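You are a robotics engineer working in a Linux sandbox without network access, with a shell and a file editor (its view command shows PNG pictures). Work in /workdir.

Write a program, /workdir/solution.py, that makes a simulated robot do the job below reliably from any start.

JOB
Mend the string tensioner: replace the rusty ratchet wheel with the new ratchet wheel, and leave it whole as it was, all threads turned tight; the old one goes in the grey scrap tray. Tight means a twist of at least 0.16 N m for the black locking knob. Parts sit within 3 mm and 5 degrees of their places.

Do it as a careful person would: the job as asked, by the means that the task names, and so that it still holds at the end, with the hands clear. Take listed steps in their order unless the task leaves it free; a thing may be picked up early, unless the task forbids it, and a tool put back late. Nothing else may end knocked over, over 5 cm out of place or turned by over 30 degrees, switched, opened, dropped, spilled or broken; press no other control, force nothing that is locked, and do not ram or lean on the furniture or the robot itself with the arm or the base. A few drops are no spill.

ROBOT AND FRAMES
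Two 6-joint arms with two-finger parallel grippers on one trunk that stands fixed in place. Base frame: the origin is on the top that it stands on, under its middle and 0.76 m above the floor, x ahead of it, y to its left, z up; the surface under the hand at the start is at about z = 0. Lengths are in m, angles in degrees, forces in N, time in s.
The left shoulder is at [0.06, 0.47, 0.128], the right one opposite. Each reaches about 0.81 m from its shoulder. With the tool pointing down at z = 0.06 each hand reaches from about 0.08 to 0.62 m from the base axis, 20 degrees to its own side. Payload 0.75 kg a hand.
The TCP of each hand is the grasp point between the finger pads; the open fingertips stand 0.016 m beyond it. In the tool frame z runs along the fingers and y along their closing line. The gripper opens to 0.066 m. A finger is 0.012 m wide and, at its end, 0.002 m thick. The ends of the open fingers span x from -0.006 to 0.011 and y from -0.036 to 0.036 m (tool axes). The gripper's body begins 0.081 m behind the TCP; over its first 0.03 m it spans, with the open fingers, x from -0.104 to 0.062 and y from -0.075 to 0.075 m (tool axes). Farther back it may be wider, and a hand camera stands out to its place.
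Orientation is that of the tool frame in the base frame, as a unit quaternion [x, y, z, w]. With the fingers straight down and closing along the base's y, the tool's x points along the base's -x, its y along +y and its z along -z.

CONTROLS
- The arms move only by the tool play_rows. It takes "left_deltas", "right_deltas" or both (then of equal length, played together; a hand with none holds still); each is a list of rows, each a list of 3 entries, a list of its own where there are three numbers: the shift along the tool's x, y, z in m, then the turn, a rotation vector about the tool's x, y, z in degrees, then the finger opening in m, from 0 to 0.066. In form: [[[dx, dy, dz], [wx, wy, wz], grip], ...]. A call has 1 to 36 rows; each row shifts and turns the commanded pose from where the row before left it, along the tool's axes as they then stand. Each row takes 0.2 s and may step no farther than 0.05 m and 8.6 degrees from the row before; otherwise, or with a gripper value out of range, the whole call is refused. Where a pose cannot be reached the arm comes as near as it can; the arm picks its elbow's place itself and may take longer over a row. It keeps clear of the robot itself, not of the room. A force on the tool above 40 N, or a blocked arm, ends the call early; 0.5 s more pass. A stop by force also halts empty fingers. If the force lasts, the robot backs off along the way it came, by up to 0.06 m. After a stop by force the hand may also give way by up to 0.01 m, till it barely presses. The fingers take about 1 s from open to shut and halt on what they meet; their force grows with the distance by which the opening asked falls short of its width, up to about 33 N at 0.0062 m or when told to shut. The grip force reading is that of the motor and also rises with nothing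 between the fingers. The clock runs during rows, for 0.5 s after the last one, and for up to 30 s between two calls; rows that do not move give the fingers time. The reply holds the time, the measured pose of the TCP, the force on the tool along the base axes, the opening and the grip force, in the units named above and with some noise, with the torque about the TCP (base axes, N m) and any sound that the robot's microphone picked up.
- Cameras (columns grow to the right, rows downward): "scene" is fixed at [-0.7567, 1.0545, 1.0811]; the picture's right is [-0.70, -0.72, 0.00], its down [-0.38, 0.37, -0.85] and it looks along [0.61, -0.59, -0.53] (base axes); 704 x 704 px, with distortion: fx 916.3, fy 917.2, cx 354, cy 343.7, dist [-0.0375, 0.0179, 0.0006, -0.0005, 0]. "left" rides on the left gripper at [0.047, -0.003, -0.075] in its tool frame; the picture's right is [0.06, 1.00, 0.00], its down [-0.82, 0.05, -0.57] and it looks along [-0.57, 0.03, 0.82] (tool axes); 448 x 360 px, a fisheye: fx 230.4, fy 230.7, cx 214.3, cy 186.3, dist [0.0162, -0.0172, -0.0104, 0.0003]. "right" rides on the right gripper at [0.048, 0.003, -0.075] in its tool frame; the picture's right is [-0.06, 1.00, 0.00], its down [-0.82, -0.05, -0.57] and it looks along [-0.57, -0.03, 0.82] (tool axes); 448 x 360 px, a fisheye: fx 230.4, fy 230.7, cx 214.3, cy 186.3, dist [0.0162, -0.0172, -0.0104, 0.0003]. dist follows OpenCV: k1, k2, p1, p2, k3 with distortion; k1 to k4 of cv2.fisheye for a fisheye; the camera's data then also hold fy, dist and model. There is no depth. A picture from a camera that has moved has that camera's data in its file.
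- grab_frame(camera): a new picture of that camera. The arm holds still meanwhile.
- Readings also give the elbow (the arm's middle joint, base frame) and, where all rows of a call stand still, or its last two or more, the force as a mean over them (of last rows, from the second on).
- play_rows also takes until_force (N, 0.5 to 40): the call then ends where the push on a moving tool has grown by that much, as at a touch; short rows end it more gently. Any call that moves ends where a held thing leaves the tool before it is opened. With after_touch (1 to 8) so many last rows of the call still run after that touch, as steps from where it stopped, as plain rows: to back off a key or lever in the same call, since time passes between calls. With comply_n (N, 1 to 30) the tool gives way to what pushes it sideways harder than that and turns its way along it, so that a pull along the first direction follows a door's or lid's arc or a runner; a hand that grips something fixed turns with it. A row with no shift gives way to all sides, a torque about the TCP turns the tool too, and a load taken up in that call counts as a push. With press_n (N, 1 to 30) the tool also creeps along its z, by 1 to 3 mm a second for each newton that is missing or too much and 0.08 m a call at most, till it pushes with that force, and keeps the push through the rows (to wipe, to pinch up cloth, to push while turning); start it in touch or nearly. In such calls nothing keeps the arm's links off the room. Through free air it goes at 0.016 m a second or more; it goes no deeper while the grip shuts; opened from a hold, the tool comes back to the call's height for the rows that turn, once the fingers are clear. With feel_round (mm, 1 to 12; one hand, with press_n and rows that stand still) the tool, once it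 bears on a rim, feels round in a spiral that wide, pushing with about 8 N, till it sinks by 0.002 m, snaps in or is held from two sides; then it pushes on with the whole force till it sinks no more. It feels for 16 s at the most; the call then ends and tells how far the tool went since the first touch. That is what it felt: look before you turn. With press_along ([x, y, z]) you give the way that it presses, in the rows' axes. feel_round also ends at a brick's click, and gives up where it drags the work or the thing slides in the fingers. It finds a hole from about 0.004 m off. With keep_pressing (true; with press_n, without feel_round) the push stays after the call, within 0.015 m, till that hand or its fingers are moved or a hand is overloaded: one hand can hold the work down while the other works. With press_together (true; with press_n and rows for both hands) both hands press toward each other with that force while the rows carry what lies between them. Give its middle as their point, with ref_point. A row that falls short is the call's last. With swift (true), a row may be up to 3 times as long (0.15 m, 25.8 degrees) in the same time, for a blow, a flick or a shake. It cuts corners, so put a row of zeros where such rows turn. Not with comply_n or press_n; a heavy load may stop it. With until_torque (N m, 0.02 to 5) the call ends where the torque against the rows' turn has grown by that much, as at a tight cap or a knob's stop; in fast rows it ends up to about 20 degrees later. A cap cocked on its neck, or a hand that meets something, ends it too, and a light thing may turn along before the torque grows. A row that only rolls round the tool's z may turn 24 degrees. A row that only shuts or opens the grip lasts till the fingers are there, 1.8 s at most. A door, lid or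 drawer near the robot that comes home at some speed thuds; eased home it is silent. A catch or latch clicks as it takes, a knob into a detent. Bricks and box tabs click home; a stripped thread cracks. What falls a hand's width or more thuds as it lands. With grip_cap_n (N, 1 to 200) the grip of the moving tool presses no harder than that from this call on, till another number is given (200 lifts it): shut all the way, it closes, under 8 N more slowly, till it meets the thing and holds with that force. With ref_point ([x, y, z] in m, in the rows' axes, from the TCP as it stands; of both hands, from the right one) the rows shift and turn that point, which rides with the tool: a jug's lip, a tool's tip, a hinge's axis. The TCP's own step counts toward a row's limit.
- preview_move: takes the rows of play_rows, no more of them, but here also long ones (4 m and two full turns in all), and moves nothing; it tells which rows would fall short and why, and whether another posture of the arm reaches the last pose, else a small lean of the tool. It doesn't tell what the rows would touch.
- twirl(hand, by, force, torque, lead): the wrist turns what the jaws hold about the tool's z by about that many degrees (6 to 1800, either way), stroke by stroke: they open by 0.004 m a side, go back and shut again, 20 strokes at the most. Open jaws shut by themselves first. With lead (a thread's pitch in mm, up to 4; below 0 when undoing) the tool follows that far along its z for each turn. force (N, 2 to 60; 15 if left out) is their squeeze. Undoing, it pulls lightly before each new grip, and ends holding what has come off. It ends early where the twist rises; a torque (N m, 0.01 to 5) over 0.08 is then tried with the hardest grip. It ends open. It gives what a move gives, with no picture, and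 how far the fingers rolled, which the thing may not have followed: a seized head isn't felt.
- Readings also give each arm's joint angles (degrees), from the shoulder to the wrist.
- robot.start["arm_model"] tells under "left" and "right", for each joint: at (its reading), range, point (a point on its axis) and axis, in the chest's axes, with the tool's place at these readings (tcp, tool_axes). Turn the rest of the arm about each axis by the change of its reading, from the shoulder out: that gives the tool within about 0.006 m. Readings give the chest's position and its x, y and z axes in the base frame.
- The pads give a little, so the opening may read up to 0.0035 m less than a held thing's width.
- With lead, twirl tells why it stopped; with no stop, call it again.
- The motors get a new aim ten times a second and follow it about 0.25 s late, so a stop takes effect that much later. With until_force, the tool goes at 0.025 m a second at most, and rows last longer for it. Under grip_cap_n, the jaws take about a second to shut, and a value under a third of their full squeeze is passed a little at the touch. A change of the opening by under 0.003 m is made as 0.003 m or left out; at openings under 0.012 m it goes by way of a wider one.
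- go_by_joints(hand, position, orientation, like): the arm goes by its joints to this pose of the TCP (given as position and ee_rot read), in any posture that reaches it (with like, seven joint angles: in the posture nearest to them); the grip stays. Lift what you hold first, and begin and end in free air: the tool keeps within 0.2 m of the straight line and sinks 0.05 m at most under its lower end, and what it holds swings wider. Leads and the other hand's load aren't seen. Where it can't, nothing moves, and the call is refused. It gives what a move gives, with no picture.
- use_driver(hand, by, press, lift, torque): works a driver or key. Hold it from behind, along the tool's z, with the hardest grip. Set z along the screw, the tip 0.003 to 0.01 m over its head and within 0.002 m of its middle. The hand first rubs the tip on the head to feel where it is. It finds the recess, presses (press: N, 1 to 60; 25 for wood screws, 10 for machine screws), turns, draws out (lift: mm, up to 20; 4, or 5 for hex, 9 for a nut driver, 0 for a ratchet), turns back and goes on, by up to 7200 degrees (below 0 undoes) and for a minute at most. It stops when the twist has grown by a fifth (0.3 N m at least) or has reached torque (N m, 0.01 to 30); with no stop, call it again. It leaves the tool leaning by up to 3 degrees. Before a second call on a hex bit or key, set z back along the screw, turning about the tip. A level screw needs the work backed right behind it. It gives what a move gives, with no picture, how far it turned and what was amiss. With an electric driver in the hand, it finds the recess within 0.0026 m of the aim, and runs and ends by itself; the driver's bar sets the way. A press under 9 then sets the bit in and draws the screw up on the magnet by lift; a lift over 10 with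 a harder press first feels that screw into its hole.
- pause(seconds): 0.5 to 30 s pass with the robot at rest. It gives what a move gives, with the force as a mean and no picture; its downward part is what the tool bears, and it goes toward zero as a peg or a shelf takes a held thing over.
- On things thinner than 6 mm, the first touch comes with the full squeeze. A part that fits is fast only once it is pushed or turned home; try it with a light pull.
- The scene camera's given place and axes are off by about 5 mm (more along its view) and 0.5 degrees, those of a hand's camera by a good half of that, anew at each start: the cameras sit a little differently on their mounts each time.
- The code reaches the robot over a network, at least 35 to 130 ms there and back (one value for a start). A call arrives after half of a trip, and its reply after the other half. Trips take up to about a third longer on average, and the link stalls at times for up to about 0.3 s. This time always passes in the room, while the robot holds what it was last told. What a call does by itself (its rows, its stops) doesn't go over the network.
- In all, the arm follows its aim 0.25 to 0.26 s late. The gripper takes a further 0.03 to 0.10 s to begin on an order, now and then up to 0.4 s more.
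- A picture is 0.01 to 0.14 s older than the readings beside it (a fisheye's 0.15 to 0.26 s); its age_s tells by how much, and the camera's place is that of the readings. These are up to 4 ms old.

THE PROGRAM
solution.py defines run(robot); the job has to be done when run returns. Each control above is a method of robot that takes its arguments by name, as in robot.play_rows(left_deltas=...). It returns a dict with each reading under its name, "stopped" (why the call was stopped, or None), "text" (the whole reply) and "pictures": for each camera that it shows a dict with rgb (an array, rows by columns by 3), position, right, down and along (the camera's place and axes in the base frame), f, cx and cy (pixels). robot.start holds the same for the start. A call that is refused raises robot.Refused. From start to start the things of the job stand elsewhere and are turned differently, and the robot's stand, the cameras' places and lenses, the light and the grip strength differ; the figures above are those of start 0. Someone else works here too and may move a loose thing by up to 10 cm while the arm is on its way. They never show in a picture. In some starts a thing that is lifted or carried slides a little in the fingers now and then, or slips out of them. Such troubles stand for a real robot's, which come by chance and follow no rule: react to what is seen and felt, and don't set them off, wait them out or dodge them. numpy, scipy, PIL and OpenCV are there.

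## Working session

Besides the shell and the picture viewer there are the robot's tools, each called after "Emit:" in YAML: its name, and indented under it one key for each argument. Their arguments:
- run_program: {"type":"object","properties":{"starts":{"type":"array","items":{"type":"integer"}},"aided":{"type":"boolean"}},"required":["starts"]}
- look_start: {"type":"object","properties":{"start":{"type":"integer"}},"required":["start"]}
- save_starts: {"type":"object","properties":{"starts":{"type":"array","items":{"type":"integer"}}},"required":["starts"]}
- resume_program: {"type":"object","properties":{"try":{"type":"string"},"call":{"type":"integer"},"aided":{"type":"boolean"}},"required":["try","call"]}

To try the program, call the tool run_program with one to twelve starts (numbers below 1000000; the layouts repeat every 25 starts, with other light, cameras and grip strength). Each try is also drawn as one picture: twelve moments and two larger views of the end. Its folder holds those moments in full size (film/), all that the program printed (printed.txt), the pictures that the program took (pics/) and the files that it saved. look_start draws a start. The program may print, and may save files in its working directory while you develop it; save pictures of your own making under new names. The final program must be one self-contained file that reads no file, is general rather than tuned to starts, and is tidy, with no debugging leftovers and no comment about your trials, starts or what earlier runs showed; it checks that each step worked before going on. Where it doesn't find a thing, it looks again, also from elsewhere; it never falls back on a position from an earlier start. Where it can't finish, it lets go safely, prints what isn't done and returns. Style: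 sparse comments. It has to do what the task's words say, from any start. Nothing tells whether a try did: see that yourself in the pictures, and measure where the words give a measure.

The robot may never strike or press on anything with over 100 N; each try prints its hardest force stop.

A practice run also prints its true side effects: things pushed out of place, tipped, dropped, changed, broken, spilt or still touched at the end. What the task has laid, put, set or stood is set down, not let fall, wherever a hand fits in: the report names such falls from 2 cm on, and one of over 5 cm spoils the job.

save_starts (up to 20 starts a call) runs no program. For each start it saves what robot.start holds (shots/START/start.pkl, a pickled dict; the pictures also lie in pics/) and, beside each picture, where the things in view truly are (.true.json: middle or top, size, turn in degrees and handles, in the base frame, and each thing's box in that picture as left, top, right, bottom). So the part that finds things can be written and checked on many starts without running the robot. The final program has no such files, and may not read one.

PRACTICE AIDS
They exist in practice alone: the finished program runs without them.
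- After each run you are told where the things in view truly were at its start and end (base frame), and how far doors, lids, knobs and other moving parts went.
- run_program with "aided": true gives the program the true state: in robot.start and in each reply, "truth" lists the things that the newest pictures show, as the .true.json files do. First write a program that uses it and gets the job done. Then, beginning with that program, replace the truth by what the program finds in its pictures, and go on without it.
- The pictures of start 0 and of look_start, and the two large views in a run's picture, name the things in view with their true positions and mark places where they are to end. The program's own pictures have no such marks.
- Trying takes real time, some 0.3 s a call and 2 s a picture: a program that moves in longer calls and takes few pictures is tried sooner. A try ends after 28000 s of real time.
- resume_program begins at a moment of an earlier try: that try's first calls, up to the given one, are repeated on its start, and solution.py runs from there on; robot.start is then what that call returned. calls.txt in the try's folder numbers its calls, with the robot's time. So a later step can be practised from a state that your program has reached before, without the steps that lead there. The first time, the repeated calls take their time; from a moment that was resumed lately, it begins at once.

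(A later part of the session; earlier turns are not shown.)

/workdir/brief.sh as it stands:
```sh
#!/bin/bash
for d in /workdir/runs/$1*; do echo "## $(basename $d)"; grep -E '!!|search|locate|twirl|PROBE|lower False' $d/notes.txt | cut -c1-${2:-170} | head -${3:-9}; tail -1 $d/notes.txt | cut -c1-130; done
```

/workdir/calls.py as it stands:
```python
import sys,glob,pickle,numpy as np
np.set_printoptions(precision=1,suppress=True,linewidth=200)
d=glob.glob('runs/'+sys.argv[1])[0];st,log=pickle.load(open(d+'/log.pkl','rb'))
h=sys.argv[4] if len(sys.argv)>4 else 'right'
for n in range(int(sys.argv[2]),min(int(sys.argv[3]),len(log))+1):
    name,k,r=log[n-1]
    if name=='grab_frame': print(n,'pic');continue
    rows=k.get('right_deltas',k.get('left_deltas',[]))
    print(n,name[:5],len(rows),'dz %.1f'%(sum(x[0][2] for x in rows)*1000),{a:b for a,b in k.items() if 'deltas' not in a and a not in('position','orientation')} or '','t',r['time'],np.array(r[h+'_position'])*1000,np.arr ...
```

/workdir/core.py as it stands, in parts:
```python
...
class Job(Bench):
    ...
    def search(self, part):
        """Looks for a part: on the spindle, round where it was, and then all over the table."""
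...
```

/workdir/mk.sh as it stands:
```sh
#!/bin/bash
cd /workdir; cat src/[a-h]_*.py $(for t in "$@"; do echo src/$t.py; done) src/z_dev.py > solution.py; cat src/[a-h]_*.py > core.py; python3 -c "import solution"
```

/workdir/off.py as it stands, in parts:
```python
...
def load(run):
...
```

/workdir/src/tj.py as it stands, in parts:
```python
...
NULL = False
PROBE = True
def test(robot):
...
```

View /workdir/v/a.png

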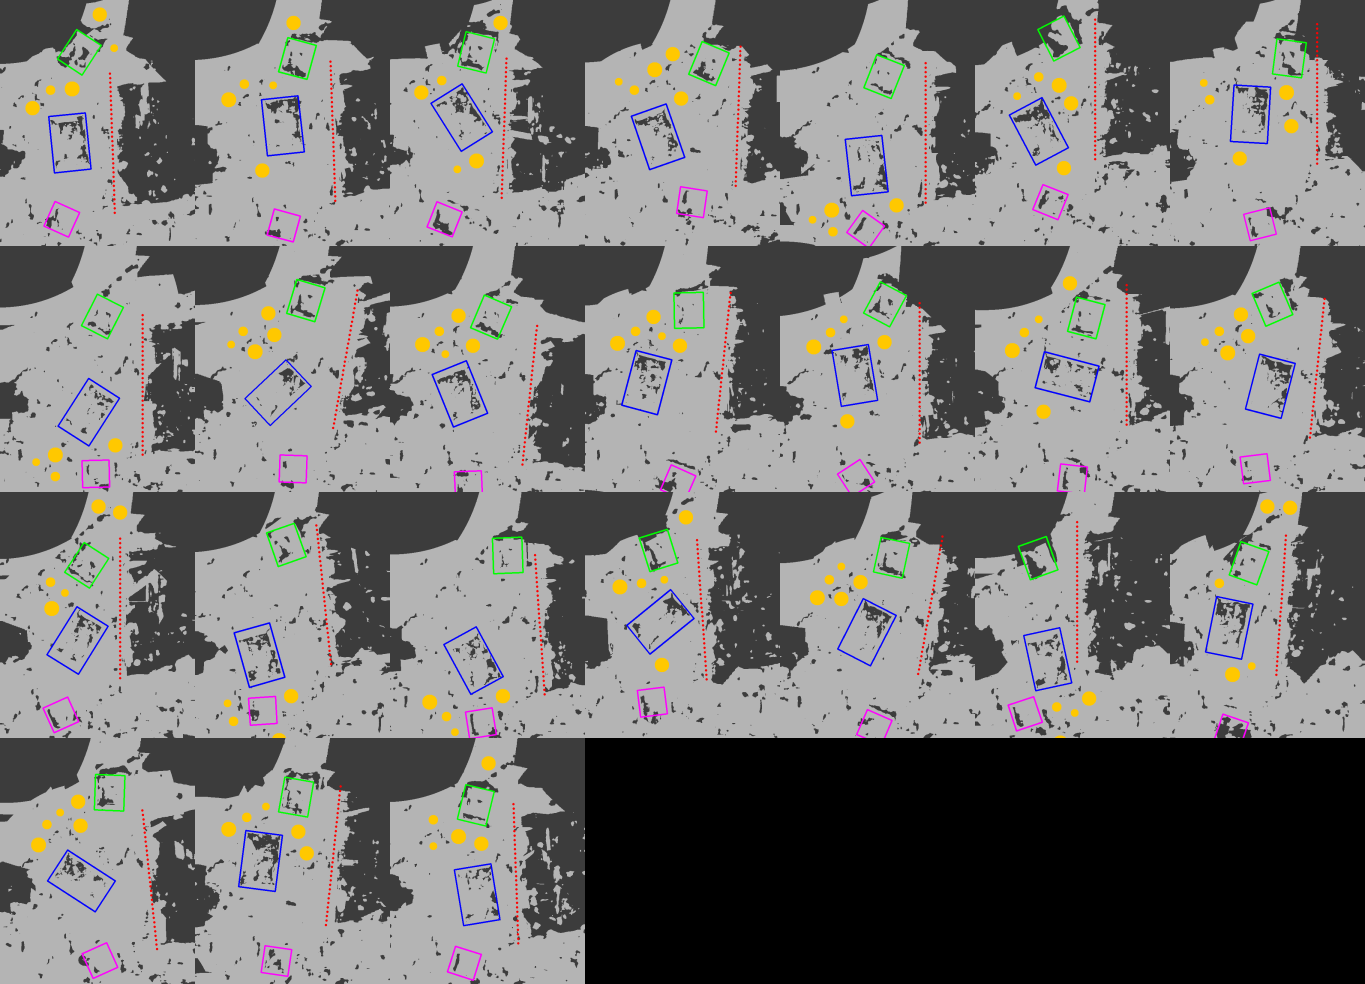

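```bash
cd /workdir && cat > an42.py <<'E'
import pickle,sys,glob,numpy as np,gc
skip=('wheel','drum','collar','knob','winder scrap')
for d in sorted(glob.glob('runs/%s_*'%sys.argv[1])):
    try: start,log=pickle.load(open(d+'/log.pkl','rb'))
    except Exception as e: print(d,e); continue
    first={};last={};li={};out={}
    for i,r in enumerate([start]+[x[2] for x in log]):
        for x in r.get('truth',[]) or []:
            n=x['name']
            if any(s in n for s in skip): continue
            c=np.array(x['centre']); first.setdefault(n,c)
            if n in last and np.abs(c-last[n]).max()>0.0015: out.setdefault(n,[]).append('%d-%d'%(li[n],i))
            last[n]=c; li[n]=i
    t=['%s %s @%s'%(n[-8:],np.round((last[n]-first[n])[:2]*1000),','.join(out.get(n,[]))) for n in last if np.abs(last[n]-first[n]).max()>0.0025]
    if t: print(d[5:],*t,flush=True)
    del start,log; gc.collect()
E
timeout 500 python3 an42.py '02[2346]'; grep -h -c 'send in row' runs/026_*/notes.txt | tr '\n' ' '; grep -h -B3 'lower False' runs/02[46]*/notes.txt | cut -c1-150
```

```text
022_start1  leaflet [10.  2.] @181-182,184-185
022_start10 ner base [ 0. -3.] @
022_start12  leaflet [ 5. -1.] @112-113,115-116
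022_start16 ner base [-1. -3.] @428-429
023_start18 ner base [-3. -4.] @65-66,71-72
023_start33  leaflet [4. 0.] @
023_start47  leaflet [14.  0.] @143-144,146-147,150-151,156-157,159-160
024_start56 ner base [-1. -3.] @
024_start57  leaflet [7. 0.] @163-164,166-167
024_start62  leaflet [8. 1.] @106-107,109-110,126-127
026_start76  leaflet [21.  4.] @163-164,166-167,169-170,259-260,357-358
026_start83  leaflet [ 5. -1.] @142-143
026_start86  leaflet [6. 0.] @223-224
7 23 20 18 24 14 24 14 23 20 16 22 249   434 send each [217.8 -391.1 36.0] F [0. 1. 2.]
251   436 send each [217.7 -391.2 35.7] F [0. 0. 2.]
253   438 send each [217.4 -391.0 35.4] F [1. 0. 2.]
253   438 lower False off [0.8 1.1 16.7] F [1. 0. 2.]
--
313   542 send each [219.5 -397.4 46.7] F [-1. -0.  2.]
315   544 send each [219.2 -397.6 46.3] F [ 1. -1.  2.]
317   545 send each [219.2 -397.6 46.1] F [0. 1. 3.]
317   545 lower False off [-0.2 0.5 29.8] F [0. 1. 3.]
--
158   302 send in row 7 (e force on the tool changed  [290.0 365.2 25.4] F [-0.  0.  2.]
161   306 send in row 3 (e force on the tool changed  [289.4 365.6 23.6] F [-0. -0.  3.]
164   309 send in row 3 (e force on the tool changed  [289.8 365.6 23.2] F [ 0. -0.  4.]
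165   310 lower False off [-1.2 0.4 5.6] F [ 0. -0.  5.]
```

```bash
cd /workdir && sed -i 's/^PROBE = True/PROBE = False/' src/tj.py && ./mk.sh tj && rm -rf src_026 && cp -r src src_026
```

```text
(no output)
```

Emit:
run_program:
  starts: [76,52,58,61,87,90,91,92,93,94,97,99]
  aided: true

```text
start 76: the program ran to its end; ended at 751 s after 422 calls; force stops 0; side effects: none; picture: runs/027_start76/film.png
truly, at the start (base frame, m): tensioner base middle [0.191, -0.048, 0.061], turned -97.0 degrees; new ratchet wheel middle [0.123, 0.212, 0.015], turned 118.0 degrees; brass drum half middle [0.191, -0.048, 0.052], turned -97.0 degrees; blue drum half middle [0.191, -0.048, 0.066], turned -97.0 degrees; white nylon collar middle [0.191, -0.048, 0.081], turned -97.0 degrees; red hand wheel middle [0.191, -0.048, 0.098], turned -97.0 degrees; black locking knob middle [0.191, -0.048, 0.12], turned -97.0 degrees; rusty ratchet wheel middle [0.191, -0.048, 0.038], turned -97.0 degrees; winder scrap top [0.219, -0.352, 0.004], turned -58.0 degrees; grey scrap tray middle [0.219, -0.352, 0.016], turned -58.0 degrees; purple racket string middle [0.54, 0.457, 0.001]; string hook middle [0.303, 0.603, 0.006], turned 96.0 degrees; stringing awl middle [0.296, 0.667, 0.006], turned 70.0 degrees; torn-off packet strip middle [0.515, 0.664, 0.0], its own corners [[0.564, 0.639, 0.0], [0.569, 0.658, 0.0], [0.465, 0.688, 0.0], [0.46, 0.67, 0.0]], 100% lying open; green-grip racket middle [0.599, 0.344, 0.011], turned 86.0 degrees; clipper lever middle [0.408, 0.772, 0.013], turned to -0.0 degrees (shut 0.0, open 16.0)
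truly, at the end (base frame, m): tensioner base middle [0.19, -0.048, 0.061], turned -97.0 degrees; new ratchet wheel middle [0.19, -0.047, 0.038], turned 39.0 degrees; brass drum half middle [0.19, -0.047, 0.052], turned -97.0 degrees; blue drum half middle [0.19, -0.047, 0.066], turned -117.0 degrees; white nylon collar middle [0.19, -0.047, 0.081], turned -115.0 degrees; red hand wheel middle [0.19, -0.048, 0.098], turned -104.0 degrees; black locking knob middle [0.19, -0.048, 0.12], turned 149.0 degrees; rusty ratchet wheel middle [0.217, -0.347, 0.012], turned -148.0 degrees; winder scrap top [0.215, -0.352, 0.004], turned -59.0 degrees; grey scrap tray middle [0.215, -0.352, 0.016], turned -59.0 degrees; spare part board middle [0.17, 0.207, 0.01], turned -67.0 degrees; string hook middle [0.303, 0.603, 0.006], turned 96.0 degrees; stringing awl middle [0.296, 0.667, 0.006], turned 70.0 degrees; purple racket string middle [0.54, 0.457, 0.001]; tensioner leaflet middle [0.434, -0.052, 0.133], turned -94.0 degrees
truly, parts that move: clipper lever turns from 0 (shut) to 16 (open) degrees: -0 at the start, -0 to -0 on the way, -0 at the end
Trying again: the new ratchet wheel jams on the spindle.
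done

start 52: the program ran to its end; ended at 697 s after 379 calls; force stops 0; side effects: none; picture: runs/027_start52/film.png
truly, at the start (base frame, m): tensioner base middle [0.2, -0.021, 0.061], turned -57.0 degrees; new ratchet wheel middle [0.198, 0.234, 0.015], turned 53.0 degrees; brass drum half middle [0.2, -0.021, 0.052], turned -57.0 degrees; blue drum half middle [0.2, -0.021, 0.066], turned -57.0 degrees; white nylon collar middle [0.2, -0.021, 0.081], turned -57.0 degrees; red hand wheel middle [0.2, -0.021, 0.098], turned -57.0 degrees; black locking knob middle [0.2, -0.021, 0.12], turned -57.0 degrees; rusty ratchet wheel middle [0.2, -0.021, 0.038], turned -57.0 degrees; winder scrap top [0.235, -0.272, 0.004], turned -56.0 degrees; tensioner leaflet middle [0.441, -0.108, 0.133], turned -90.0 degrees; grey scrap tray middle [0.235, -0.272, 0.016], turned -56.0 degrees; string hook middle [0.303, 0.603, 0.006], turned 96.0 degrees; stringing awl middle [0.296, 0.667, 0.006], turned 70.0 degrees; purple racket string middle [0.54, 0.457, 0.001]; spare part board middle [0.141, 0.226, 0.01], turned -113.0 degrees; torn-off packet strip middle [0.514, 0.664, 0.0], its own corners [[0.563, 0.64, 0.0], [0.569, 0.658, 0.0], [0.465, 0.688, 0.0], [0.46, 0.67, 0.0]], 100% lying open
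truly, at the end (base frame, m): tensioner base middle [0.2, -0.021, 0.061], turned -57.0 degrees; new ratchet wheel middle [0.2, -0.021, 0.038], turned 19.0 degrees; brass drum half middle [0.2, -0.022, 0.052], turned -58.0 degrees; blue drum half middle [0.2, -0.021, 0.066], turned -58.0 degrees; white nylon collar middle [0.2, -0.021, 0.081], turned -58.0 degrees; red hand wheel middle [0.2, -0.021, 0.098], turned -59.0 degrees; black locking knob middle [0.2, -0.021, 0.12], turned -47.0 degrees; rusty ratchet wheel middle [0.236, -0.27, 0.012], turned -146.0 degrees; winder scrap top [0.235, -0.272, 0.004], turned -56.0 degrees; grey scrap tray middle [0.235, -0.272, 0.016], turned -56.0 degrees; spare part board middle [0.141, 0.226, 0.01], turned -113.0 degrees; string hook middle [0.303, 0.603, 0.006], turned 96.0 degrees; stringing awl middle [0.296, 0.667, 0.006], turned 70.0 degrees; tensioner leaflet middle [0.441, -0.108, 0.133], turned -90.0 degrees; purple racket string middle [0.54, 0.457, 0.001]
done

start 58: the program ran to its end; ended at 664 s after 377 calls; force stops 0; side effects: none; picture: runs/027_start58/film.png
truly, at the start (base frame, m): tensioner base middle [0.198, -0.083, 0.061], turned -38.0 degrees; new ratchet wheel middle [0.17, 0.236, 0.014], turned 33.0 degrees; brass drum half middle [0.198, -0.083, 0.052], turned -38.0 degrees; blue drum half middle [0.198, -0.083, 0.066], turned -38.0 degrees; white nylon collar middle [0.198, -0.083, 0.081], turned -38.0 degrees; red hand wheel middle [0.198, -0.083, 0.098], turned -38.0 degrees; black locking knob middle [0.198, -0.083, 0.12], turned -38.0 degrees; rusty ratchet wheel middle [0.198, -0.083, 0.038], turned -38.0 degrees; winder scrap top [0.196, -0.324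, 0.004], turned -107.0 degrees; string hook middle [0.303, 0.553, 0.006], turned 96.0 degrees; grey scrap tray middle [0.196, -0.324, 0.016], turned -107.0 degrees; stringing awl middle [0.296, 0.617, 0.006], turned 70.0 degrees; purple racket string middle [0.54, 0.407, 0.001]; torn-off packet strip middle [0.514, 0.614, 0.0], its own corners [[0.563, 0.59, 0.0], [0.569, 0.608, 0.0], [0.465, 0.638, 0.0], [0.46, 0.62, 0.0]], 100% lying open; clipper lever middle [0.408, 0.722, 0.013], turned to -0.0 degrees (shut 0.0, open 16.0); nail clipper middle [0.409, 0.72, 0.005], turned 107.0 degrees
truly, at the end (base frame, m): tensioner base middle [0.198, -0.085, 0.061], turned -39.0 degrees; new ratchet wheel middle [0.198, -0.085, 0.038], turned -24.0 degrees; brass drum half middle [0.198, -0.085, 0.052], turned -40.0 degrees; blue drum half middle [0.198, -0.085, 0.066], turned -39.0 degrees; white nylon collar middle [0.198, -0.085, 0.081], turned -39.0 degrees; red hand wheel middle [0.197, -0.085, 0.098], turned -39.0 degrees; black locking knob middle [0.198, -0.085, 0.12], turned -10.0 degrees; rusty ratchet wheel middle [0.196, -0.323, 0.012], turned 163.0 degrees; winder scrap top [0.196, -0.324, 0.004], turned -107.0 degrees; grey scrap tray middle [0.196, -0.324, 0.016], turned -107.0 degrees; spare part board middle [0.167, 0.183, 0.01], turned -96.0 degrees; string hook middle [0.303, 0.553, 0.006], turned 96.0 degrees; stringing awl middle [0.296, 0.617, 0.006], turned 70.0 degrees; tensioner leaflet middle [0.436, -0.123, 0.133], turned -92.0 degrees; purple racket string middle [0.54, 0.407, 0.001]
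truly, parts that move: clipper lever turns from 0 (shut) to 16 (open) degrees: -0 at the start, -0 to -0 on the way, -0 at the end
done

start 61: the program ran to its end; ended at 662 s after 368 calls; force stops 0; side effects: none; picture: runs/027_start61/film.png
truly, at the start (base frame, m): tensioner base middle [0.246, -0.001, 0.061], turned -100.0 degrees; new ratchet wheel middle [0.245, 0.28, 0.014], turned -2.0 degrees; brass drum half middle [0.246, -0.001, 0.052], turned -100.0 degrees; blue drum half middle [0.246, -0.001, 0.066], turned -100.0 degrees; white nylon collar middle [0.246, -0.001, 0.081], turned -100.0 degrees; red hand wheel middle [0.246, -0.001, 0.098], turned -100.0 degrees; black locking knob middle [0.246, -0.001, 0.12], turned -100.0 degrees; rusty ratchet wheel middle [0.246, -0.001, 0.038], turned -100.0 degrees; winder scrap top [0.241, -0.299, 0.004], turned -77.0 degrees; grey scrap tray middle [0.241, -0.299, 0.016], turned -77.0 degrees; tensioner leaflet middle [0.475, -0.072, 0.133], turned -95.0 degrees; spare part board middle [0.207, 0.228, 0.01], turned -73.0 degrees
truly, at the end (base frame, m): tensioner base middle [0.246, -0.001, 0.061], turned -100.0 degrees; new ratchet wheel middle [0.246, -0.001, 0.038], turned 23.0 degrees; brass drum half middle [0.247, -0.001, 0.052], turned -100.0 degrees; blue drum half middle [0.247, 0.0, 0.066], turned -109.0 degrees; white nylon collar middle [0.246, 0.0, 0.081], turned -103.0 degrees; red hand wheel middle [0.247, 0.0, 0.098], turned -102.0 degrees; black locking knob middle [0.246, -0.001, 0.12], turned -137.0 degrees; rusty ratchet wheel middle [0.241, -0.297, 0.012], turned -167.0 degrees; winder scrap top [0.241, -0.3, 0.004], turned -77.0 degrees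; grey scrap tray middle [0.241, -0.3, 0.016], turned -77.0 degrees; spare part board middle [0.206, 0.228, 0.01], turned -73.0 degrees; tensioner leaflet middle [0.475, -0.072, 0.133], turned -95.0 degrees; purple racket string middle [0.59, 0.457, 0.001]
done

start 87: the program ran to its end; ended at 785 s after 462 calls; force stops 0; side effects: none; picture: runs/027_start87/film.png
truly, at the start (base frame, m): tensioner base middle [0.195, -0.133, 0.061], turned -123.0 degrees; new ratchet wheel middle [0.151, 0.239, 0.016], turned -132.0 degrees; brass drum half middle [0.195, -0.133, 0.052], turned -123.0 degrees; blue drum half middle [0.195, -0.133, 0.066], turned -123.0 degrees; white nylon collar middle [0.195, -0.133, 0.081], turned -123.0 degrees; red hand wheel middle [0.195, -0.133, 0.098], turned -123.0 degrees; black locking knob middle [0.195, -0.133, 0.12], turned -123.0 degrees; rusty ratchet wheel middle [0.195, -0.133, 0.038], turned -123.0 degrees; winder scrap top [0.24, -0.352, 0.004], turned -77.0 degrees; grey scrap tray middle [0.24, -0.352, 0.016], turned -77.0 degrees; string hook middle [0.303, 0.553, 0.006], turned 96.0 degrees; stringing awl middle [0.296, 0.617, 0.006], turned 70.0 degrees; purple racket string middle [0.54, 0.407, 0.001]; torn-off packet strip middle [0.514, 0.614, 0.0], its own corners [[0.563, 0.59, 0.0], [0.569, 0.608, 0.0], [0.465, 0.638, 0.0], [0.46, 0.62, 0.0]], 100% lying open; clipper lever middle [0.408, 0.722, 0.013], turned to -0.0 degrees (shut 0.0, open 16.0); tensioner leaflet middle [0.434, -0.091, 0.133], turned -91.0 degrees
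truly, at the end (base frame, m): tensioner base middle [0.195, -0.134, 0.061], turned -123.0 degrees; new ratchet wheel middle [0.195, -0.133, 0.038], turned 172.0 degrees; brass drum half middle [0.194, -0.134, 0.052], turned -161.0 degrees; blue drum half middle [0.195, -0.134, 0.066], turned -121.0 degrees; white nylon collar middle [0.194, -0.134, 0.081], turned -121.0 degrees; red hand wheel middle [0.195, -0.134, 0.098], turned 147.0 degrees; black locking knob middle [0.195, -0.134, 0.12], turned -159.0 degrees; rusty ratchet wheel middle [0.241, -0.349, 0.012], turned -167.0 degrees; winder scrap top [0.24, -0.352, 0.004], turned -77.0 degrees; grey scrap tray middle [0.24, -0.352, 0.016], turned -77.0 degrees; spare part board middle [0.148, 0.209, 0.01], turned -70.0 degrees; string hook middle [0.303, 0.553, 0.006], turned 96.0 degrees; stringing awl middle [0.296, 0.617, 0.006], turned 70.0 degrees; tensioner leaflet middle [0.434, -0.091, 0.133], turned -91.0 degrees; purple racket string middle [0.54, 0.407, 0.001]; torn-off packet strip middle [0.514, 0.614, 0.0], its own corners [[0.563, 0.59, 0.0], [0.569, 0.608, 0.0], [0.465, 0.638, 0.0], [0.46, 0.62, 0.0]], 100% lying open
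truly, parts that move: clipper lever turns from 0 (shut) to 16 (open) degrees: -0 at the start, -0 to -0 on the way, -0 at the end
Trying again: the red hand wheel is not where it should be.
done

start 90: the program ran to its end; ended at 862 s after 494 calls; force stops 0; side effects: none; picture: runs/027_start90/film.png
truly, at the start (base frame, m): tensioner base middle [0.183, 0.042, 0.061], turned -101.0 degrees; new ratchet wheel middle [0.143, 0.269, 0.013], turned 62.0 degrees; brass drum half middle [0.183, 0.042, 0.052], turned -101.0 degrees; blue drum half middle [0.183, 0.042, 0.066], turned -101.0 degrees; white nylon collar middle [0.183, 0.042, 0.081], turned -101.0 degrees; red hand wheel middle [0.183, 0.042, 0.098], turned -101.0 degrees; black locking knob middle [0.183, 0.042, 0.12], turned -101.0 degrees; rusty ratchet wheel middle [0.183, 0.042, 0.038], turned -101.0 degrees; winder scrap top [0.157, -0.296, 0.004], turned -109.0 degrees; tensioner leaflet middle [0.389, -0.145, 0.133], turned -88.0 degrees; purple racket string middle [0.49, 0.457, 0.001]; grey scrap tray middle [0.157, -0.296, 0.016], turned -109.0 degrees; string hook middle [0.253, 0.603, 0.006], turned 96.0 degrees; torn-off packet strip middle [0.465, 0.664, 0.0], its own corners [[0.514, 0.639, 0.0], [0.519, 0.658, 0.0], [0.415, 0.688, 0.0], [0.41, 0.67, 0.0]], 100% lying open; stringing awl middle [0.246, 0.667, 0.006], turned 70.0 degrees; green-grip racket middle [0.549, 0.344, 0.011], turned 86.0 degrees
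truly, at the end (base frame, m): tensioner base middle [0.177, 0.045, 0.061], turned -107.0 degrees; new ratchet wheel middle [0.177, 0.044, 0.038], turned 65.0 degrees; brass drum half middle [0.178, 0.045, 0.052], turned -116.0 degrees; blue drum half middle [0.178, 0.045, 0.066], turned -159.0 degrees; white nylon collar middle [0.177, 0.044, 0.081], turned -91.0 degrees; red hand wheel middle [0.178, 0.044, 0.098], turned -101.0 degrees; black locking knob middle [0.177, 0.045, 0.12], turned -165.0 degrees; rusty ratchet wheel middle [0.158, -0.296, 0.012], turned 160.0 degrees; winder scrap top [0.157, -0.296, 0.004], turned -109.0 degrees; grey scrap tray middle [0.157, -0.296, 0.016], turned -109.0 degrees; spare part board middle [0.105, 0.223, 0.01], turned -107.0 degrees; tensioner leaflet middle [0.396, -0.158, 0.133], turned -90.0 degrees; string hook middle [0.253, 0.603, 0.006], turned 96.0 degrees; stringing awl middle [0.246, 0.667, 0.006], turned 70.0 degrees; purple racket string middle [0.49, 0.455, 0.001]; green-grip racket middle [0.549, 0.344, 0.011], turned 86.0 degrees
Trying again: the black locking knob is not where it should be.
done

start 91: the program ran to its end; ended at 719 s after 421 calls; force stops 0; side effects: none; picture: runs/027_start91/film.png
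truly, at the start (base frame, m): tensioner base middle [0.166, -0.082, 0.061], turned -118.0 degrees; new ratchet wheel middle [0.238, 0.144, 0.016], turned -15.0 degrees; brass drum half middle [0.166, -0.082, 0.052], turned -118.0 degrees; blue drum half middle [0.166, -0.082, 0.066], turned -118.0 degrees; white nylon collar middle [0.166, -0.082, 0.081], turned -118.0 degrees; red hand wheel middle [0.166, -0.082, 0.098], turned -118.0 degrees; black locking knob middle [0.166, -0.082, 0.12], turned -118.0 degrees; rusty ratchet wheel middle [0.166, -0.082, 0.038], turned -118.0 degrees; winder scrap top [0.231, -0.394, 0.004], turned -117.0 degrees; grey scrap tray middle [0.231, -0.394, 0.016], turned -117.0 degrees; string hook middle [0.353, 0.553, 0.006], turned 96.0 degrees; stringing awl middle [0.346, 0.617, 0.006], turned 70.0 degrees; tensioner leaflet middle [0.455, -0.209, 0.133], turned -89.0 degrees; purple racket string middle [0.59, 0.407, 0.001]; torn-off packet strip middle [0.565, 0.614, 0.0], its own corners [[0.614, 0.589, 0.0], [0.619, 0.608, 0.0], [0.515, 0.638, 0.0], [0.51, 0.62, 0.0]], 100% lying open
truly, at the end (base frame, m): tensioner base middle [0.166, -0.082, 0.061], turned -118.0 degrees; new ratchet wheel middle [0.166, -0.082, 0.038], turned 61.0 degrees; brass drum half middle [0.166, -0.083, 0.052], turned -115.0 degrees; blue drum half middle [0.166, -0.082, 0.066], turned -118.0 degrees; white nylon collar middle [0.166, -0.083, 0.081], turned -118.0 degrees; red hand wheel middle [0.166, -0.082, 0.098], turned -117.0 degrees; black locking knob middle [0.166, -0.082, 0.12], turned -147.0 degrees; rusty ratchet wheel middle [0.234, -0.39, 0.012], turned 153.0 degrees; winder scrap top [0.231, -0.394, 0.004], turned -117.0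 degrees; grey scrap tray middle [0.231, -0.394, 0.016], turned -117.0 degrees; spare part board middle [0.205, 0.154, 0.01], turned -69.0 degrees; string hook middle [0.353, 0.553, 0.006], turned 96.0 degrees; tensioner leaflet middle [0.455, -0.209, 0.133], turned -89.0 degrees; stringing awl middle [0.346, 0.617, 0.006], turned 70.0 degrees; purple racket string middle [0.59, 0.407, 0.001]
done

start 92: the program ran to its end; ended at 652 s after 391 calls; force stops 0; side effects: none; picture: runs/027_start92/film.png
truly, at the start (base frame, m): tensioner base middle [0.306, -0.106, 0.061], turned -128.0 degrees; new ratchet wheel middle [0.295, 0.156, 0.014], turned 71.0 degrees; brass drum half middle [0.306, -0.106, 0.052], turned -128.0 degrees; blue drum half middle [0.306, -0.106, 0.066], turned -128.0 degrees; white nylon collar middle [0.306, -0.106, 0.081], turned -128.0 degrees; red hand wheel middle [0.306, -0.106, 0.098], turned -128.0 degrees; black locking knob middle [0.306, -0.106, 0.12], turned -128.0 degrees; rusty ratchet wheel middle [0.306, -0.106, 0.038], turned -128.0 degrees; winder scrap top [0.334, -0.359, 0.004], turned -99.0 degrees; stringing awl middle [0.446, 0.617, 0.006], turned 70.0 degrees; string hook middle [0.453, 0.553, 0.006], turned 96.0 degrees; grey scrap tray middle [0.334, -0.359, 0.016], turned -99.0 degrees; spare part board middle [0.265, 0.198, 0.01], turned -63.0 degrees
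truly, at the end (base frame, m): tensioner base middle [0.305, -0.106, 0.061], turned -128.0 degrees; new ratchet wheel middle [0.305, -0.106, 0.038], turned 78.0 degrees; brass drum half middle [0.305, -0.106, 0.052], turned -126.0 degrees; blue drum half middle [0.305, -0.106, 0.066], turned -127.0 degrees; white nylon collar middle [0.305, -0.106, 0.081], turned -126.0 degrees; red hand wheel middle [0.305, -0.106, 0.098], turned -126.0 degrees; black locking knob middle [0.305, -0.106, 0.12], turned -149.0 degrees; rusty ratchet wheel middle [0.334, -0.359, 0.012], turned 172.0 degrees; winder scrap top [0.334, -0.359, 0.004], turned -99.0 degrees; grey scrap tray middle [0.334, -0.359, 0.016], turned -99.0 degrees; spare part board middle [0.265, 0.198, 0.01], turned -63.0 degrees
done

start 93: the program ran to its end; ended at 759 s after 439 calls; force stops 0; side effects: none; picture: runs/027_start93/film.png
truly, at the start (base frame, m): tensioner base middle [0.219, -0.142, 0.061], turned -87.0 degrees; new ratchet wheel middle [0.286, 0.18, 0.015], turned 177.0 degrees; brass drum half middle [0.219, -0.142, 0.052], turned -87.0 degrees; blue drum half middle [0.219, -0.142, 0.066], turned -87.0 degrees; white nylon collar middle [0.219, -0.142, 0.081], turned -87.0 degrees; red hand wheel middle [0.219, -0.142, 0.098], turned -87.0 degrees; black locking knob middle [0.219, -0.142, 0.12], turned -87.0 degrees; rusty ratchet wheel middle [0.219, -0.142, 0.038], turned -87.0 degrees; winder scrap top [0.348, -0.333, 0.004], turned -83.0 degrees; stringing awl middle [0.396, 0.617, 0.006], turned 70.0 degrees; string hook middle [0.403, 0.553, 0.006], turned 96.0 degrees; grey scrap tray middle [0.348, -0.333, 0.016], turned -83.0 degrees; tensioner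 leaflet middle [0.538, -0.195, 0.133], turned -88.0 degrees; spare part board middle [0.252, 0.226, 0.01], turned -104.0 degrees
truly, at the end (base frame, m): tensioner base middle [0.219, -0.143, 0.061], turned -87.0 degrees; new ratchet wheel middle [0.219, -0.143, 0.038], turned 137.0 degrees; brass drum half middle [0.219, -0.143, 0.052], turned -88.0 degrees; blue drum half middle [0.219, -0.142, 0.066], turned -88.0 degrees; white nylon collar middle [0.219, -0.143, 0.081], turned -87.0 degrees; red hand wheel middle [0.219, -0.142, 0.098], turned 138.0 degrees; black locking knob middle [0.219, -0.143, 0.12], turned -82.0 degrees; rusty ratchet wheel middle [0.348, -0.332, 0.012], turned -173.0 degrees; winder scrap top [0.348, -0.333, 0.004], turned -83.0 degrees; spare part board middle [0.252, 0.226, 0.01], turned -104.0 degrees; grey scrap tray middle [0.348, -0.333, 0.016], turned -83.0 degrees; string hook middle [0.403, 0.553, 0.006], turned 96.0 degrees; stringing awl middle [0.396, 0.617, 0.006], turned 70.0 degrees; tensioner leaflet middle [0.538, -0.195, 0.133], turned -88.0 degrees
Trying again: the new ratchet wheel is not where it should be.
done

start 94: the program ran to its end; ended at 668 s after 378 calls; force stops 0; side effects: none; picture: runs/027_start94/film.png
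truly, at the start (base frame, m): tensioner base middle [0.237, 0.041, 0.061], turned -56.0 degrees; new ratchet wheel middle [0.275, 0.28, 0.016], turned 35.0 degrees; brass drum half middle [0.237, 0.041, 0.052], turned -56.0 degrees; blue drum half middle [0.237, 0.041, 0.066], turned -56.0 degrees; white nylon collar middle [0.237, 0.041, 0.081], turned -56.0 degrees; red hand wheel middle [0.237, 0.041, 0.098], turned -56.0 degrees; black locking knob middle [0.237, 0.041, 0.12], turned -56.0 degrees; rusty ratchet wheel middle [0.237, 0.041, 0.038], turned -56.0 degrees; winder scrap top [0.293, -0.277, 0.004], turned -62.0 degrees; grey scrap tray middle [0.293, -0.277, 0.016], turned -62.0 degrees; spare part board middle [0.257, 0.247, 0.01], turned -90.0 degrees; tensioner leaflet middle [0.513, -0.025, 0.133], turned -88.0 degrees
truly, at the end (base frame, m): tensioner base middle [0.237, 0.042, 0.061], turned -55.0 degrees; new ratchet wheel middle [0.237, 0.042, 0.038], turned 55.0 degrees; brass drum half middle [0.238, 0.042, 0.052], turned -55.0 degrees; blue drum half middle [0.237, 0.043, 0.066], turned -71.0 degrees; white nylon collar middle [0.238, 0.042, 0.081], turned -55.0 degrees; red hand wheel middle [0.238, 0.042, 0.098], turned -55.0 degrees; black locking knob middle [0.237, 0.042, 0.12], turned -67.0 degrees; rusty ratchet wheel middle [0.292, -0.276, 0.012], turned -151.0 degrees; winder scrap top [0.293, -0.277, 0.004], turned -62.0 degrees; grey scrap tray middle [0.293, -0.277, 0.016], turned -62.0 degrees; spare part board middle [0.257, 0.247, 0.01], turned -90.0 degrees; string hook middle [0.403, 0.603, 0.006], turned 96.0 degrees; stringing awl middle [0.396, 0.667, 0.006], turned 70.0 degrees
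done

start 97: the program ran to its end; ended at 847 s after 469 calls; force stops 0; side effects: none; picture: runs/027_start97/film.png
truly, at the start (base frame, m): tensioner base middle [0.148, -0.068, 0.061], turned -79.0 degrees; new ratchet wheel middle [0.198, 0.281, 0.016], turned -96.0 degrees; brass drum half middle [0.148, -0.068, 0.052], turned -79.0 degrees; blue drum half middle [0.148, -0.068, 0.066], turned -79.0 degrees; white nylon collar middle [0.148, -0.068, 0.081], turned -79.0 degrees; red hand wheel middle [0.148, -0.068, 0.098], turned -79.0 degrees; black locking knob middle [0.148, -0.068, 0.12], turned -79.0 degrees; rusty ratchet wheel middle [0.148, -0.068, 0.038], turned -79.0 degrees; winder scrap top [0.215, -0.284, 0.004], turned -71.0 degrees; grey scrap tray middle [0.215, -0.284, 0.016], turned -71.0 degrees; purple racket string middle [0.54, 0.457, 0.001]; string hook middle [0.303, 0.603, 0.006], turned 96.0 degrees; tensioner leaflet middle [0.422, -0.142, 0.133], turned -86.0 degrees; stringing awl middle [0.296, 0.667, 0.006], turned 70.0 degrees; torn-off packet strip middle [0.514, 0.664, 0.0], its own corners [[0.563, 0.64, 0.0], [0.569, 0.658, 0.0], [0.465, 0.688, 0.0], [0.46, 0.67, 0.0]], 100% lying open; green-grip racket middle [0.599, 0.345, 0.011], turned 86.0 degrees
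truly, at the end (base frame, m): tensioner base middle [0.148, -0.068, 0.061], turned -79.0 degrees; new ratchet wheel middle [0.148, -0.067, 0.038], turned 42.0 degrees; brass drum half middle [0.148, -0.068, 0.052], turned -80.0 degrees; blue drum half middle [0.149, -0.068, 0.066], turned -79.0 degrees; white nylon collar middle [0.149, -0.067, 0.081], turned -79.0 degrees; red hand wheel middle [0.149, -0.067, 0.098], turned -88.0 degrees; black locking knob middle [0.148, -0.068, 0.12], turned -75.0 degrees; rusty ratchet wheel middle [0.217, -0.284, 0.012], turned -161.0 degrees; winder scrap top [0.215, -0.284, 0.004], turned -71.0 degrees; grey scrap tray middle [0.215, -0.284, 0.016], turned -71.0 degrees; spare part board middle [0.157, 0.277, 0.01], turned -71.0 degrees; string hook middle [0.303, 0.603, 0.006], turned 96.0 degrees; tensioner leaflet middle [0.422, -0.142, 0.133], turned -86.0 degrees; stringing awl middle [0.296, 0.667, 0.006], turned 70.0 degrees; purple racket string middle [0.54, 0.457, 0.001]
done

start 99: the program ran to its end; ended at 733 s after 411 calls; force stops 0; side effects: none; picture: runs/027_start99/film.png
truly, at the start (base frame, m): tensioner base middle [0.169, -0.111, 0.061], turned -83.0 degrees; new ratchet wheel middle [0.223, 0.224, 0.016], turned -82.0 degrees; brass drum half middle [0.169, -0.111, 0.052], turned -83.0 degrees; blue drum half middle [0.169, -0.111, 0.066], turned -83.0 degrees; white nylon collar middle [0.169, -0.111, 0.081], turned -83.0 degrees; red hand wheel middle [0.169, -0.111, 0.098], turned -83.0 degrees; black locking knob middle [0.169, -0.111, 0.12], turned -83.0 degrees; rusty ratchet wheel middle [0.169, -0.111, 0.038], turned -83.0 degrees; winder scrap top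 [0.289, -0.325, 0.004], turned -80.0 degrees; grey scrap tray middle [0.289, -0.325, 0.016], turned -80.0 degrees; string hook middle [0.403, 0.603, 0.006], turned 96.0 degrees; stringing awl middle [0.396, 0.667, 0.006], turned 70.0 degrees; spare part board middle [0.223, 0.224, 0.01], turned -82.0 degrees
truly, at the end (base frame, m): tensioner base middle [0.169, -0.111, 0.061], turned -83.0 degrees; new ratchet wheel middle [0.17, -0.111, 0.038], turned -138.0 degrees; brass drum half middle [0.17, -0.111, 0.052], turned -83.0 degrees; blue drum half middle [0.17, -0.111, 0.066], turned -70.0 degrees; white nylon collar middle [0.17, -0.111, 0.081], turned -83.0 degrees; red hand wheel middle [0.17, -0.111, 0.098], turned -84.0 degrees; black locking knob middle [0.169, -0.111, 0.12], turned -94.0 degrees; rusty ratchet wheel middle [0.289, -0.324, 0.012], turned -171.0 degrees; winder scrap top [0.289, -0.325, 0.004], turned -80.0 degrees; grey scrap tray middle [0.289, -0.325, 0.016], turned -80.0 degrees; spare part board middle [0.223, 0.224, 0.01], turned -82.0 degrees; stringing awl middle [0.396, 0.667, 0.006], turned 70.0 degrees; tensioner leaflet middle [0.511, -0.106, 0.133], turned -88.0 degrees
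done
```

```bash
cd /workdir; python3 an42.py 027; ./brief.sh 027_start90; ./brief.sh 027_start76
```

```text
027_start76 rap tray [-4.  0.] @129-130
027_start90 ner base [-6.  3.] @423-424,428-429,432-433  leaflet [  7. -13.] @211-212
## 027_start90
 96   190 lower False off [0.5 -0.9 12.1] F [ 0. -0.  5.]
194   339 lower False off [2.3 -2.0 8.1] F [-1.  0.  8.]
447   778 !! refit the black locking knob is not where it should be q 0.30
454   789 search black locking knob [186.7 42.4 136.2] T[177.0 45.0 123.0] t0
491   858 persist ===== 13 rusty ratchet wheel T[158.0 -296.0 12.0] t0
## 027_start76
222   398 lower False off [-1.4 1.1 78.6] F [ 1. -3.  9.]
222   398 !! mount the new ratchet wheel jams on the spindle q 0.61
419   747 persist ===== 13 rusty ratchet wheel T[217.0 -347.0 12.0] t0
```

```bash
cd /workdir && awk '$1>=400 && $1<=470' runs/027_start90/notes.txt | cut -c1-170; python3 calls.py 027_start90 412 447 left | cut -c1-190
```

```text
400   692 lower True off [0.6 0.2 2.2] F [ 1. -0.  4.]
401   692 refit black loc [275.5 206.7 27.3] tilt [0.0 0.0] moved 0.4 q 0.73 T[265.0 209.0 13.0] t0
401   692 reach_round left [0.7 -0.7 2.3] pitch 0
407   700 in_hand black loc [190.7 39.0 168.5] held [-0.3 0.1 1.5] tilt [0.5 -0.1] w 32.5 F [-3. 10. -3.] q 0.82 T[181.0 41.0 155.0] t0
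410   708 aim off [-0.1 -0.0 -0.3]
412   710 send in row 4 (e force on the tool changed  [191.0 41.8 148.4] F [-0. -2.  4.]
414   711 in_hand black loc [191.7 41.8 144.5] held [-0.1 0.1 1.1] tilt [-0.1 -0.0] w 32.5 F [ 0. -2.  4.] q 0.80 T[182.0 44.0 130.0] t0
416   713 send in row 3 (e force on the tool changed  [190.7 41.7 145.2] F [-2.  5.  4.]
418   714 in_hand black loc [191.7 41.5 141.9] held [-0.1 0.1 1.0] tilt [0.0 -0.0] w 32.5 F [-2.  5.  5.] q 0.80 T[182.0 43.0 128.0] t0
419   717 roll [191.1 39.9 144.8] F [-1.  2.  2.] Tz 0.12 q6 -162
424   729 roll [194.4 35.2 144.4] F [ 2. -3. -9.] Tz 0.08 q6 -162
429   742 roll [186.8 43.4 141.8] F [-1. -4.  0.] Tz 0.05 q6 -162
433   752 roll [184.8 44.4 141.5] F [-3. -3.  0.] Tz 0.02 q6 -162
439   762 send in row 4 (e torque grew by the amount  [180.5 39.9 142.2] F [1. 0. 7.]
439   762 roll [180.5 39.9 142.2] F [1. 0. 7.] Tz -0.02 q6 102
444   775 roll [185.5 42.2 138.4] F [3. 1. 6.] Tz 0.06 q6 -97
447   778 !! refit the black locking knob is not where it should be q 0.30
454   789 confirm black loc [191.7 39.7 133.0] True q 0.62 T[177.0 45.0 123.0] t0
454   789 search black locking knob [186.7 42.4 136.2] T[177.0 45.0 123.0] t0
454   789 recover ok
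457   795 refit black loc [185.8 41.2 136.4] tilt [0.0 0.0] moved 1.5 q 0.68 T[177.0 45.0 123.0] t0
460   798 refit black loc [185.9 41.0 136.6] tilt [0.0 0.0] moved 0.3 q 0.58 T[177.0 45.0 123.0] t0
460   798 reach_round left [-1.1 -0.2 -1.2] pitch 0
462   805 roll [186.7 41.2 135.8] F [ 1. -3.  5.] Tz 0.11 q6 -162
467   818 roll [187.5 40.0 138.1] F [-5.  3.  4.] Tz 0.03 q6 -162
412 go_by 0 dz 0.0 {'hand': 'left', 'like': [72.0, 16.7, 0.0, 82.2, 4.2, 81.8, -27.0]} t 709.7 [181.6  49.4 152.3] [-0.2 -1.6  3.5] w 32.5 
413 play_ 4 dz 0.0  t 711.1 [181.3  49.4 151.8] [ 0.3 -1.4  3.3] w 32.5 
414 pic
415 play_ 6 dz 8.8 {'until_force': 8} t 712.4 [181.5  49.  149.2] [-1.8  3.4 -4.1] w 32.5 stopped in row 3 (left hand): the force on the tool changed 
416 go_by 0 dz 0.0 {'hand': 'left', 'like': [72.0, 17.0, 0.0, 82.4, 4.2, 81.4, -27.0]} t 713.1 [181.3  49.3 149.1] [-1.7  5.1  3.9] w 32.5 
417 play_ 4 dz 0.0  t 714.5 [181.3  49.3 149.1] [-1.6  4.7  4.7] w 32.5 
418 pic
419 play_ 7 dz 0.0 {'until_torque': 0.12} t 716.6 [181.8  47.5 148.7] [-0.9  1.5  1.7] w 32.5 
420 play_ 1 dz 0.0  t 717.6 [181.2  48.8 147.7] [ 0.6 -1.7  2.6] w 46.5 
421 play_ 15 dz 0.0  t 721.1 [181.   49.5 145.6] [ 0.6 -2.   2.7] w 46.5 
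422 play_ 4 dz -21.2  t 722.5 [182.7  44.8 148.2] [ 0.5  0.1 -4.2] w 46.5 
423 play_ 2 dz 0.0 {'grip_cap_n': 30} t 723.8 [181.7  44.4 148.6] [-1.2  2.  -7.8] w 32.5 
424 play_ 15 dz 0.0 {'until_torque': 0.12} t 729.0 [185.2  43.  148.2] [ 1.9 -2.9 -9.1] w 32.5 
425 play_ 1 dz 0.0  t 729.9 [182.6  42.6 149.4] [ 1.3 -2.8 -2.9] w 46.5 
426 play_ 15 dz 0.0  t 733.5 [183.1  43.4 151.2] [ 0.4 -1.9 -3.3] w 46.5 
427 play_ 6 dz 7.3  t 735.2 [181.1  48.6 146.6] [ 2.9 -9.5  0. ] w 46.5 
428 play_ 2 dz 0.0 {'grip_cap_n': 30} t 736.4 [182.6  49.7 146.5] [ 4.3 -9.9 -0.1] w 33.0 
429 play_ 15 dz 0.0 {'until_torque': 0.12} t 741.6 [177.3  51.  145.8] [-1.  -4.2  0. ] w 33.0 
430 play_ 1 dz 0.0  t 742.5 [179.2  50.6 145.7] [ 1.9 -8.2  0. ] w 46.0 
431 play_ 15 dz 0.0  t 746.1 [180.5  51.  146.1] [ 1.9 -5.5 -1.2] w 46.0 
432 play_ 2 dz 0.0 {'grip_cap_n': 30} t 747.4 [179.   50.4 146.4] [ 0.7 -6.  -0.8] w 33.0 
433 play_ 15 dz 0.0 {'until_torque': 0.12} t 752.2 [175.3  51.9 145.6] [-2.6 -2.9  0.2] w 33.0 
434 play_ 1 dz 0.0  t 753.1 [178.9  52.4 145.9] [ 1.1 -3.2 -0.6] w 46.0 
435 play_ 15 dz 0.0  t 756.7 [179.9  51.2 146.7] [ 0.4 -1.9 -2.2] w 46.0 
436 play_ 5 dz 11.0  t 758.2 [181.9  45.4 146.4] [-3.   9.1 -0.9] w 46.0 
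437 play_ 2 dz 0.0 {'grip_cap_n': 30} t 759.6 [177.   44.  146.5] [-7.2 12.8 -0.2] w 31.5 
438 play_ 15 dz 0.0 {'until_torque': 0.12} t 761.5 [171.1  47.2 146.4] [ 0.8 -0.5  1.4] w 31.5 stopped in row 4 (left hand): the torque grew by the amount 
439 go_by 0 dz 0.0 {'hand': 'left', 'like': [72.9, 17.1, 0.0, 82.8, 5.2, 81.3, 101.4]} t 762.3 [171.1  47.2 146.4] [0.9 0.4 6.9] w 31.5 
440 play_ 1 dz 0.0  t 763.3 [171.1  47.2 145.1] [ 0.3 -0.8  2.6] w 46.3 
441 play_ 6 dz 0.0  t 765.0 [170.9  47.6 143.6] [-0.8  4.6 -0.2] w 46.3 
442 play_ 2 dz 0.0 {'grip_cap_n': 30} t 766.7 [176.5  49.4 142.8] [ 0.9  6.1 -0.4] w 33.0 
443 play_ 3 dz 0.0 {'grip_cap_n': 200} t 767.8 [176.5  49.4 142.8] [1.  6.6 0.5] w 33.0 
444 play_ 35 dz 0.0 {'until_torque': 0.3} t 775.4 [176.   49.6 142.4] [2.9 0.6 5.7] w 33.0 
445 play_ 3 dz 0.0  t 777.0 [172.2  48.3 142.2] [ 1.6 -2.4  3.5] w 66.0 
446 play_ 5 dz -44.9  t 778.5 [171.5  48.6 169.6] [ 0.4 -0.9 -4.4] w 66.0 
447 pic
```

```bash
cd /workdir && cat > an49.py <<'E'
import re,glob,sys,numpy as np,pickle
for d in sorted(glob.glob('runs/%s_*'%sys.argv[1])):
    S=pickle.load(open(sorted(glob.glob(d+'/state_*.pkl'))[1],'rb')); sp=S['spindle']*1000
    R=[(int(l.split()[0]),np.array(re.search(r'roll \[(.*?)\]',l).group(1).split(),float)) for l in open(d+'/notes.txt') if ' roll [' in l]
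    out=[];prev=None
    for n,p in R:
        out.append(('\n      ' if prev and n-prev>40 else '')+('*' if prev and n-prev in(5,) else '')+'%.0f/%.0f'%(np.linalg.norm(p[:2]-sp),p[2]-100)); prev=n
    print(d[14:],S['active'][0],*out)
E
python3 an49.py 027; python3 an49.py 026
```

```text
52 r 1/36 *1/40 *1/40 *1/42 *2/43 *1/44 1/44 
      1/42 *1/42 1/43 *2/43 2/40 2/39 *2/38 2/35
58 r 2/36 *1/39 *1/39 *1/42 *1/43 0/41 2/46 
      1/42 *1/44 *1/41 1/38 1/37 1/35 2/35 2/36
61 r 2/35 *1/41 *1/37 *1/44 *1/43 *1/47 1/45 
      1/42 *1/45 *1/40 1/38 *1/41 *1/38 1/36 *0/35 1/36
76 r 1/35 *1/40 *1/40 *0/43 *1/42 *2/47 1/45 
      2/41 *1/43 1/43 *3/42 4/41 3/40 4/39 3/37 1/39
87 r 1/36 *1/40 *1/40 *1/41 *1/42 *1/45 1/44 
      3/42 *1/42 1/42 *1/42 *1/39 1/36 2/35 *1/36 2/35
90 l 1/35 *1/40 *1/39 *1/40 *1/41 *1/41 2/44 
      1/45 *5/44 *7/42 9/42 11/42 *7/38 6/36 *4/38 5/34 6/37
91 r 1/36 *1/40 *0/41 *1/43 *1/41 *2/46 1/44 
      1/43 0/39 *0/42 *1/37 *1/39 *0/35 1/34 *3/34 0/36
92 r 1/36 *1/41 *1/41 *1/42 *0/43 1/44 1/45 
      1/42 *1/42 *1/40 1/38 *1/39 *1/38 1/37 *2/36 1/35
93 r 1/35 *0/39 *0/39 *2/43 *0/42 *1/46 0/44 
      0/44 1/41 0/39 *1/42 *0/38 1/36 0/38 1/36
94 l 2/36 *1/41 *0/40 *1/43 *1/43 *1/46 1/44 
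      1/46 *0/44 *1/39 *0/42 *0/40 1/39 *1/38 1/39
97 r 1/36 *1/41 *1/39 *1/42 *2/39 *1/44 *2/42 
      1/40 *2/44 *1/40 1/38 2/36 2/35 *1/34 1/36
99 r 2/36 *0/39 *1/40 *1/42 *1/41 *1/44 1/43 
      1/44 *0/41 *0/41 1/39 1/38 1/38 *1/37 3/34
75 r 1/36 *1/40 *1/38 *1/44 *1/42 *2/47 0/44 
      3/42 *0/45 *1/41 1/39 *2/39 *0/39 *2/37 3/36
76 r 1/36 *1/40 *1/40 *0/43 *1/43 *0/46 0/43 
      1/41 *1/45 *0/41 1/39 0/38 0/36 0/35 *0/36 1/36
77 r 1/38 *1/41 *1/40 *1/39 1/41 1/43 0/45 
      2/42 *1/40 1/42 *1/39 1/38 1/37 *0/36 1/34
78 l 1/37 *1/38 *0/40 2/42 *1/42 1/41 *1/43 
      1/44 *2/43 *2/43 2/41 *1/38 0/38 *2/38 *3/36 0/35
79 l 2/38 *1/39 *1/42 1/42 *1/42 1/42 1/42 
      1/45 *1/44 *1/40 1/38 *1/39 *1/36 *1/37 *2/38 2/36
80 r 2/37 *1/40 *2/40 *1/42 *1/41 *1/44 0/46 
      1/43 *1/41 1/42 *1/39 1/37 *1/38 2/38 1/33 1/33
81 r 0/37 *0/39 *0/39 *0/41 *1/44 *0/42 1/43 
      2/42 *1/42 *1/40 1/39 1/38 1/38 *1/37 1/37
82 r 1/36 *0/40 *2/40 *0/43 *1/42 *0/45 1/43 
      1/41 *1/43 *0/40 1/38 1/37 1/35 *1/34 1/36
83 r 2/37 *1/40 *1/42 *0/40 *1/43 *1/45 1/45 
      1/43 *1/42 2/43 *1/41 1/39 1/38 *1/37 1/34
84 r 1/36 *1/42 *2/37 *0/43 *1/42 *1/44 1/42 
      1/43 *1/44 *1/40 2/38 *1/40 *3/38 *3/35 1/38
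85 r 3/37 *1/40 *1/41 *1/41 2/41 2/42 1/44 
      1/43 *1/41 1/42 *2/40 3/39 4/38 1/35 1/35
86 r 1/37 *1/39 1/39 2/40 *1/43 *2/43 1/46 
      1/43 *1/42 2/41 1/40 1/39 *2/39 2/36 2/36
```

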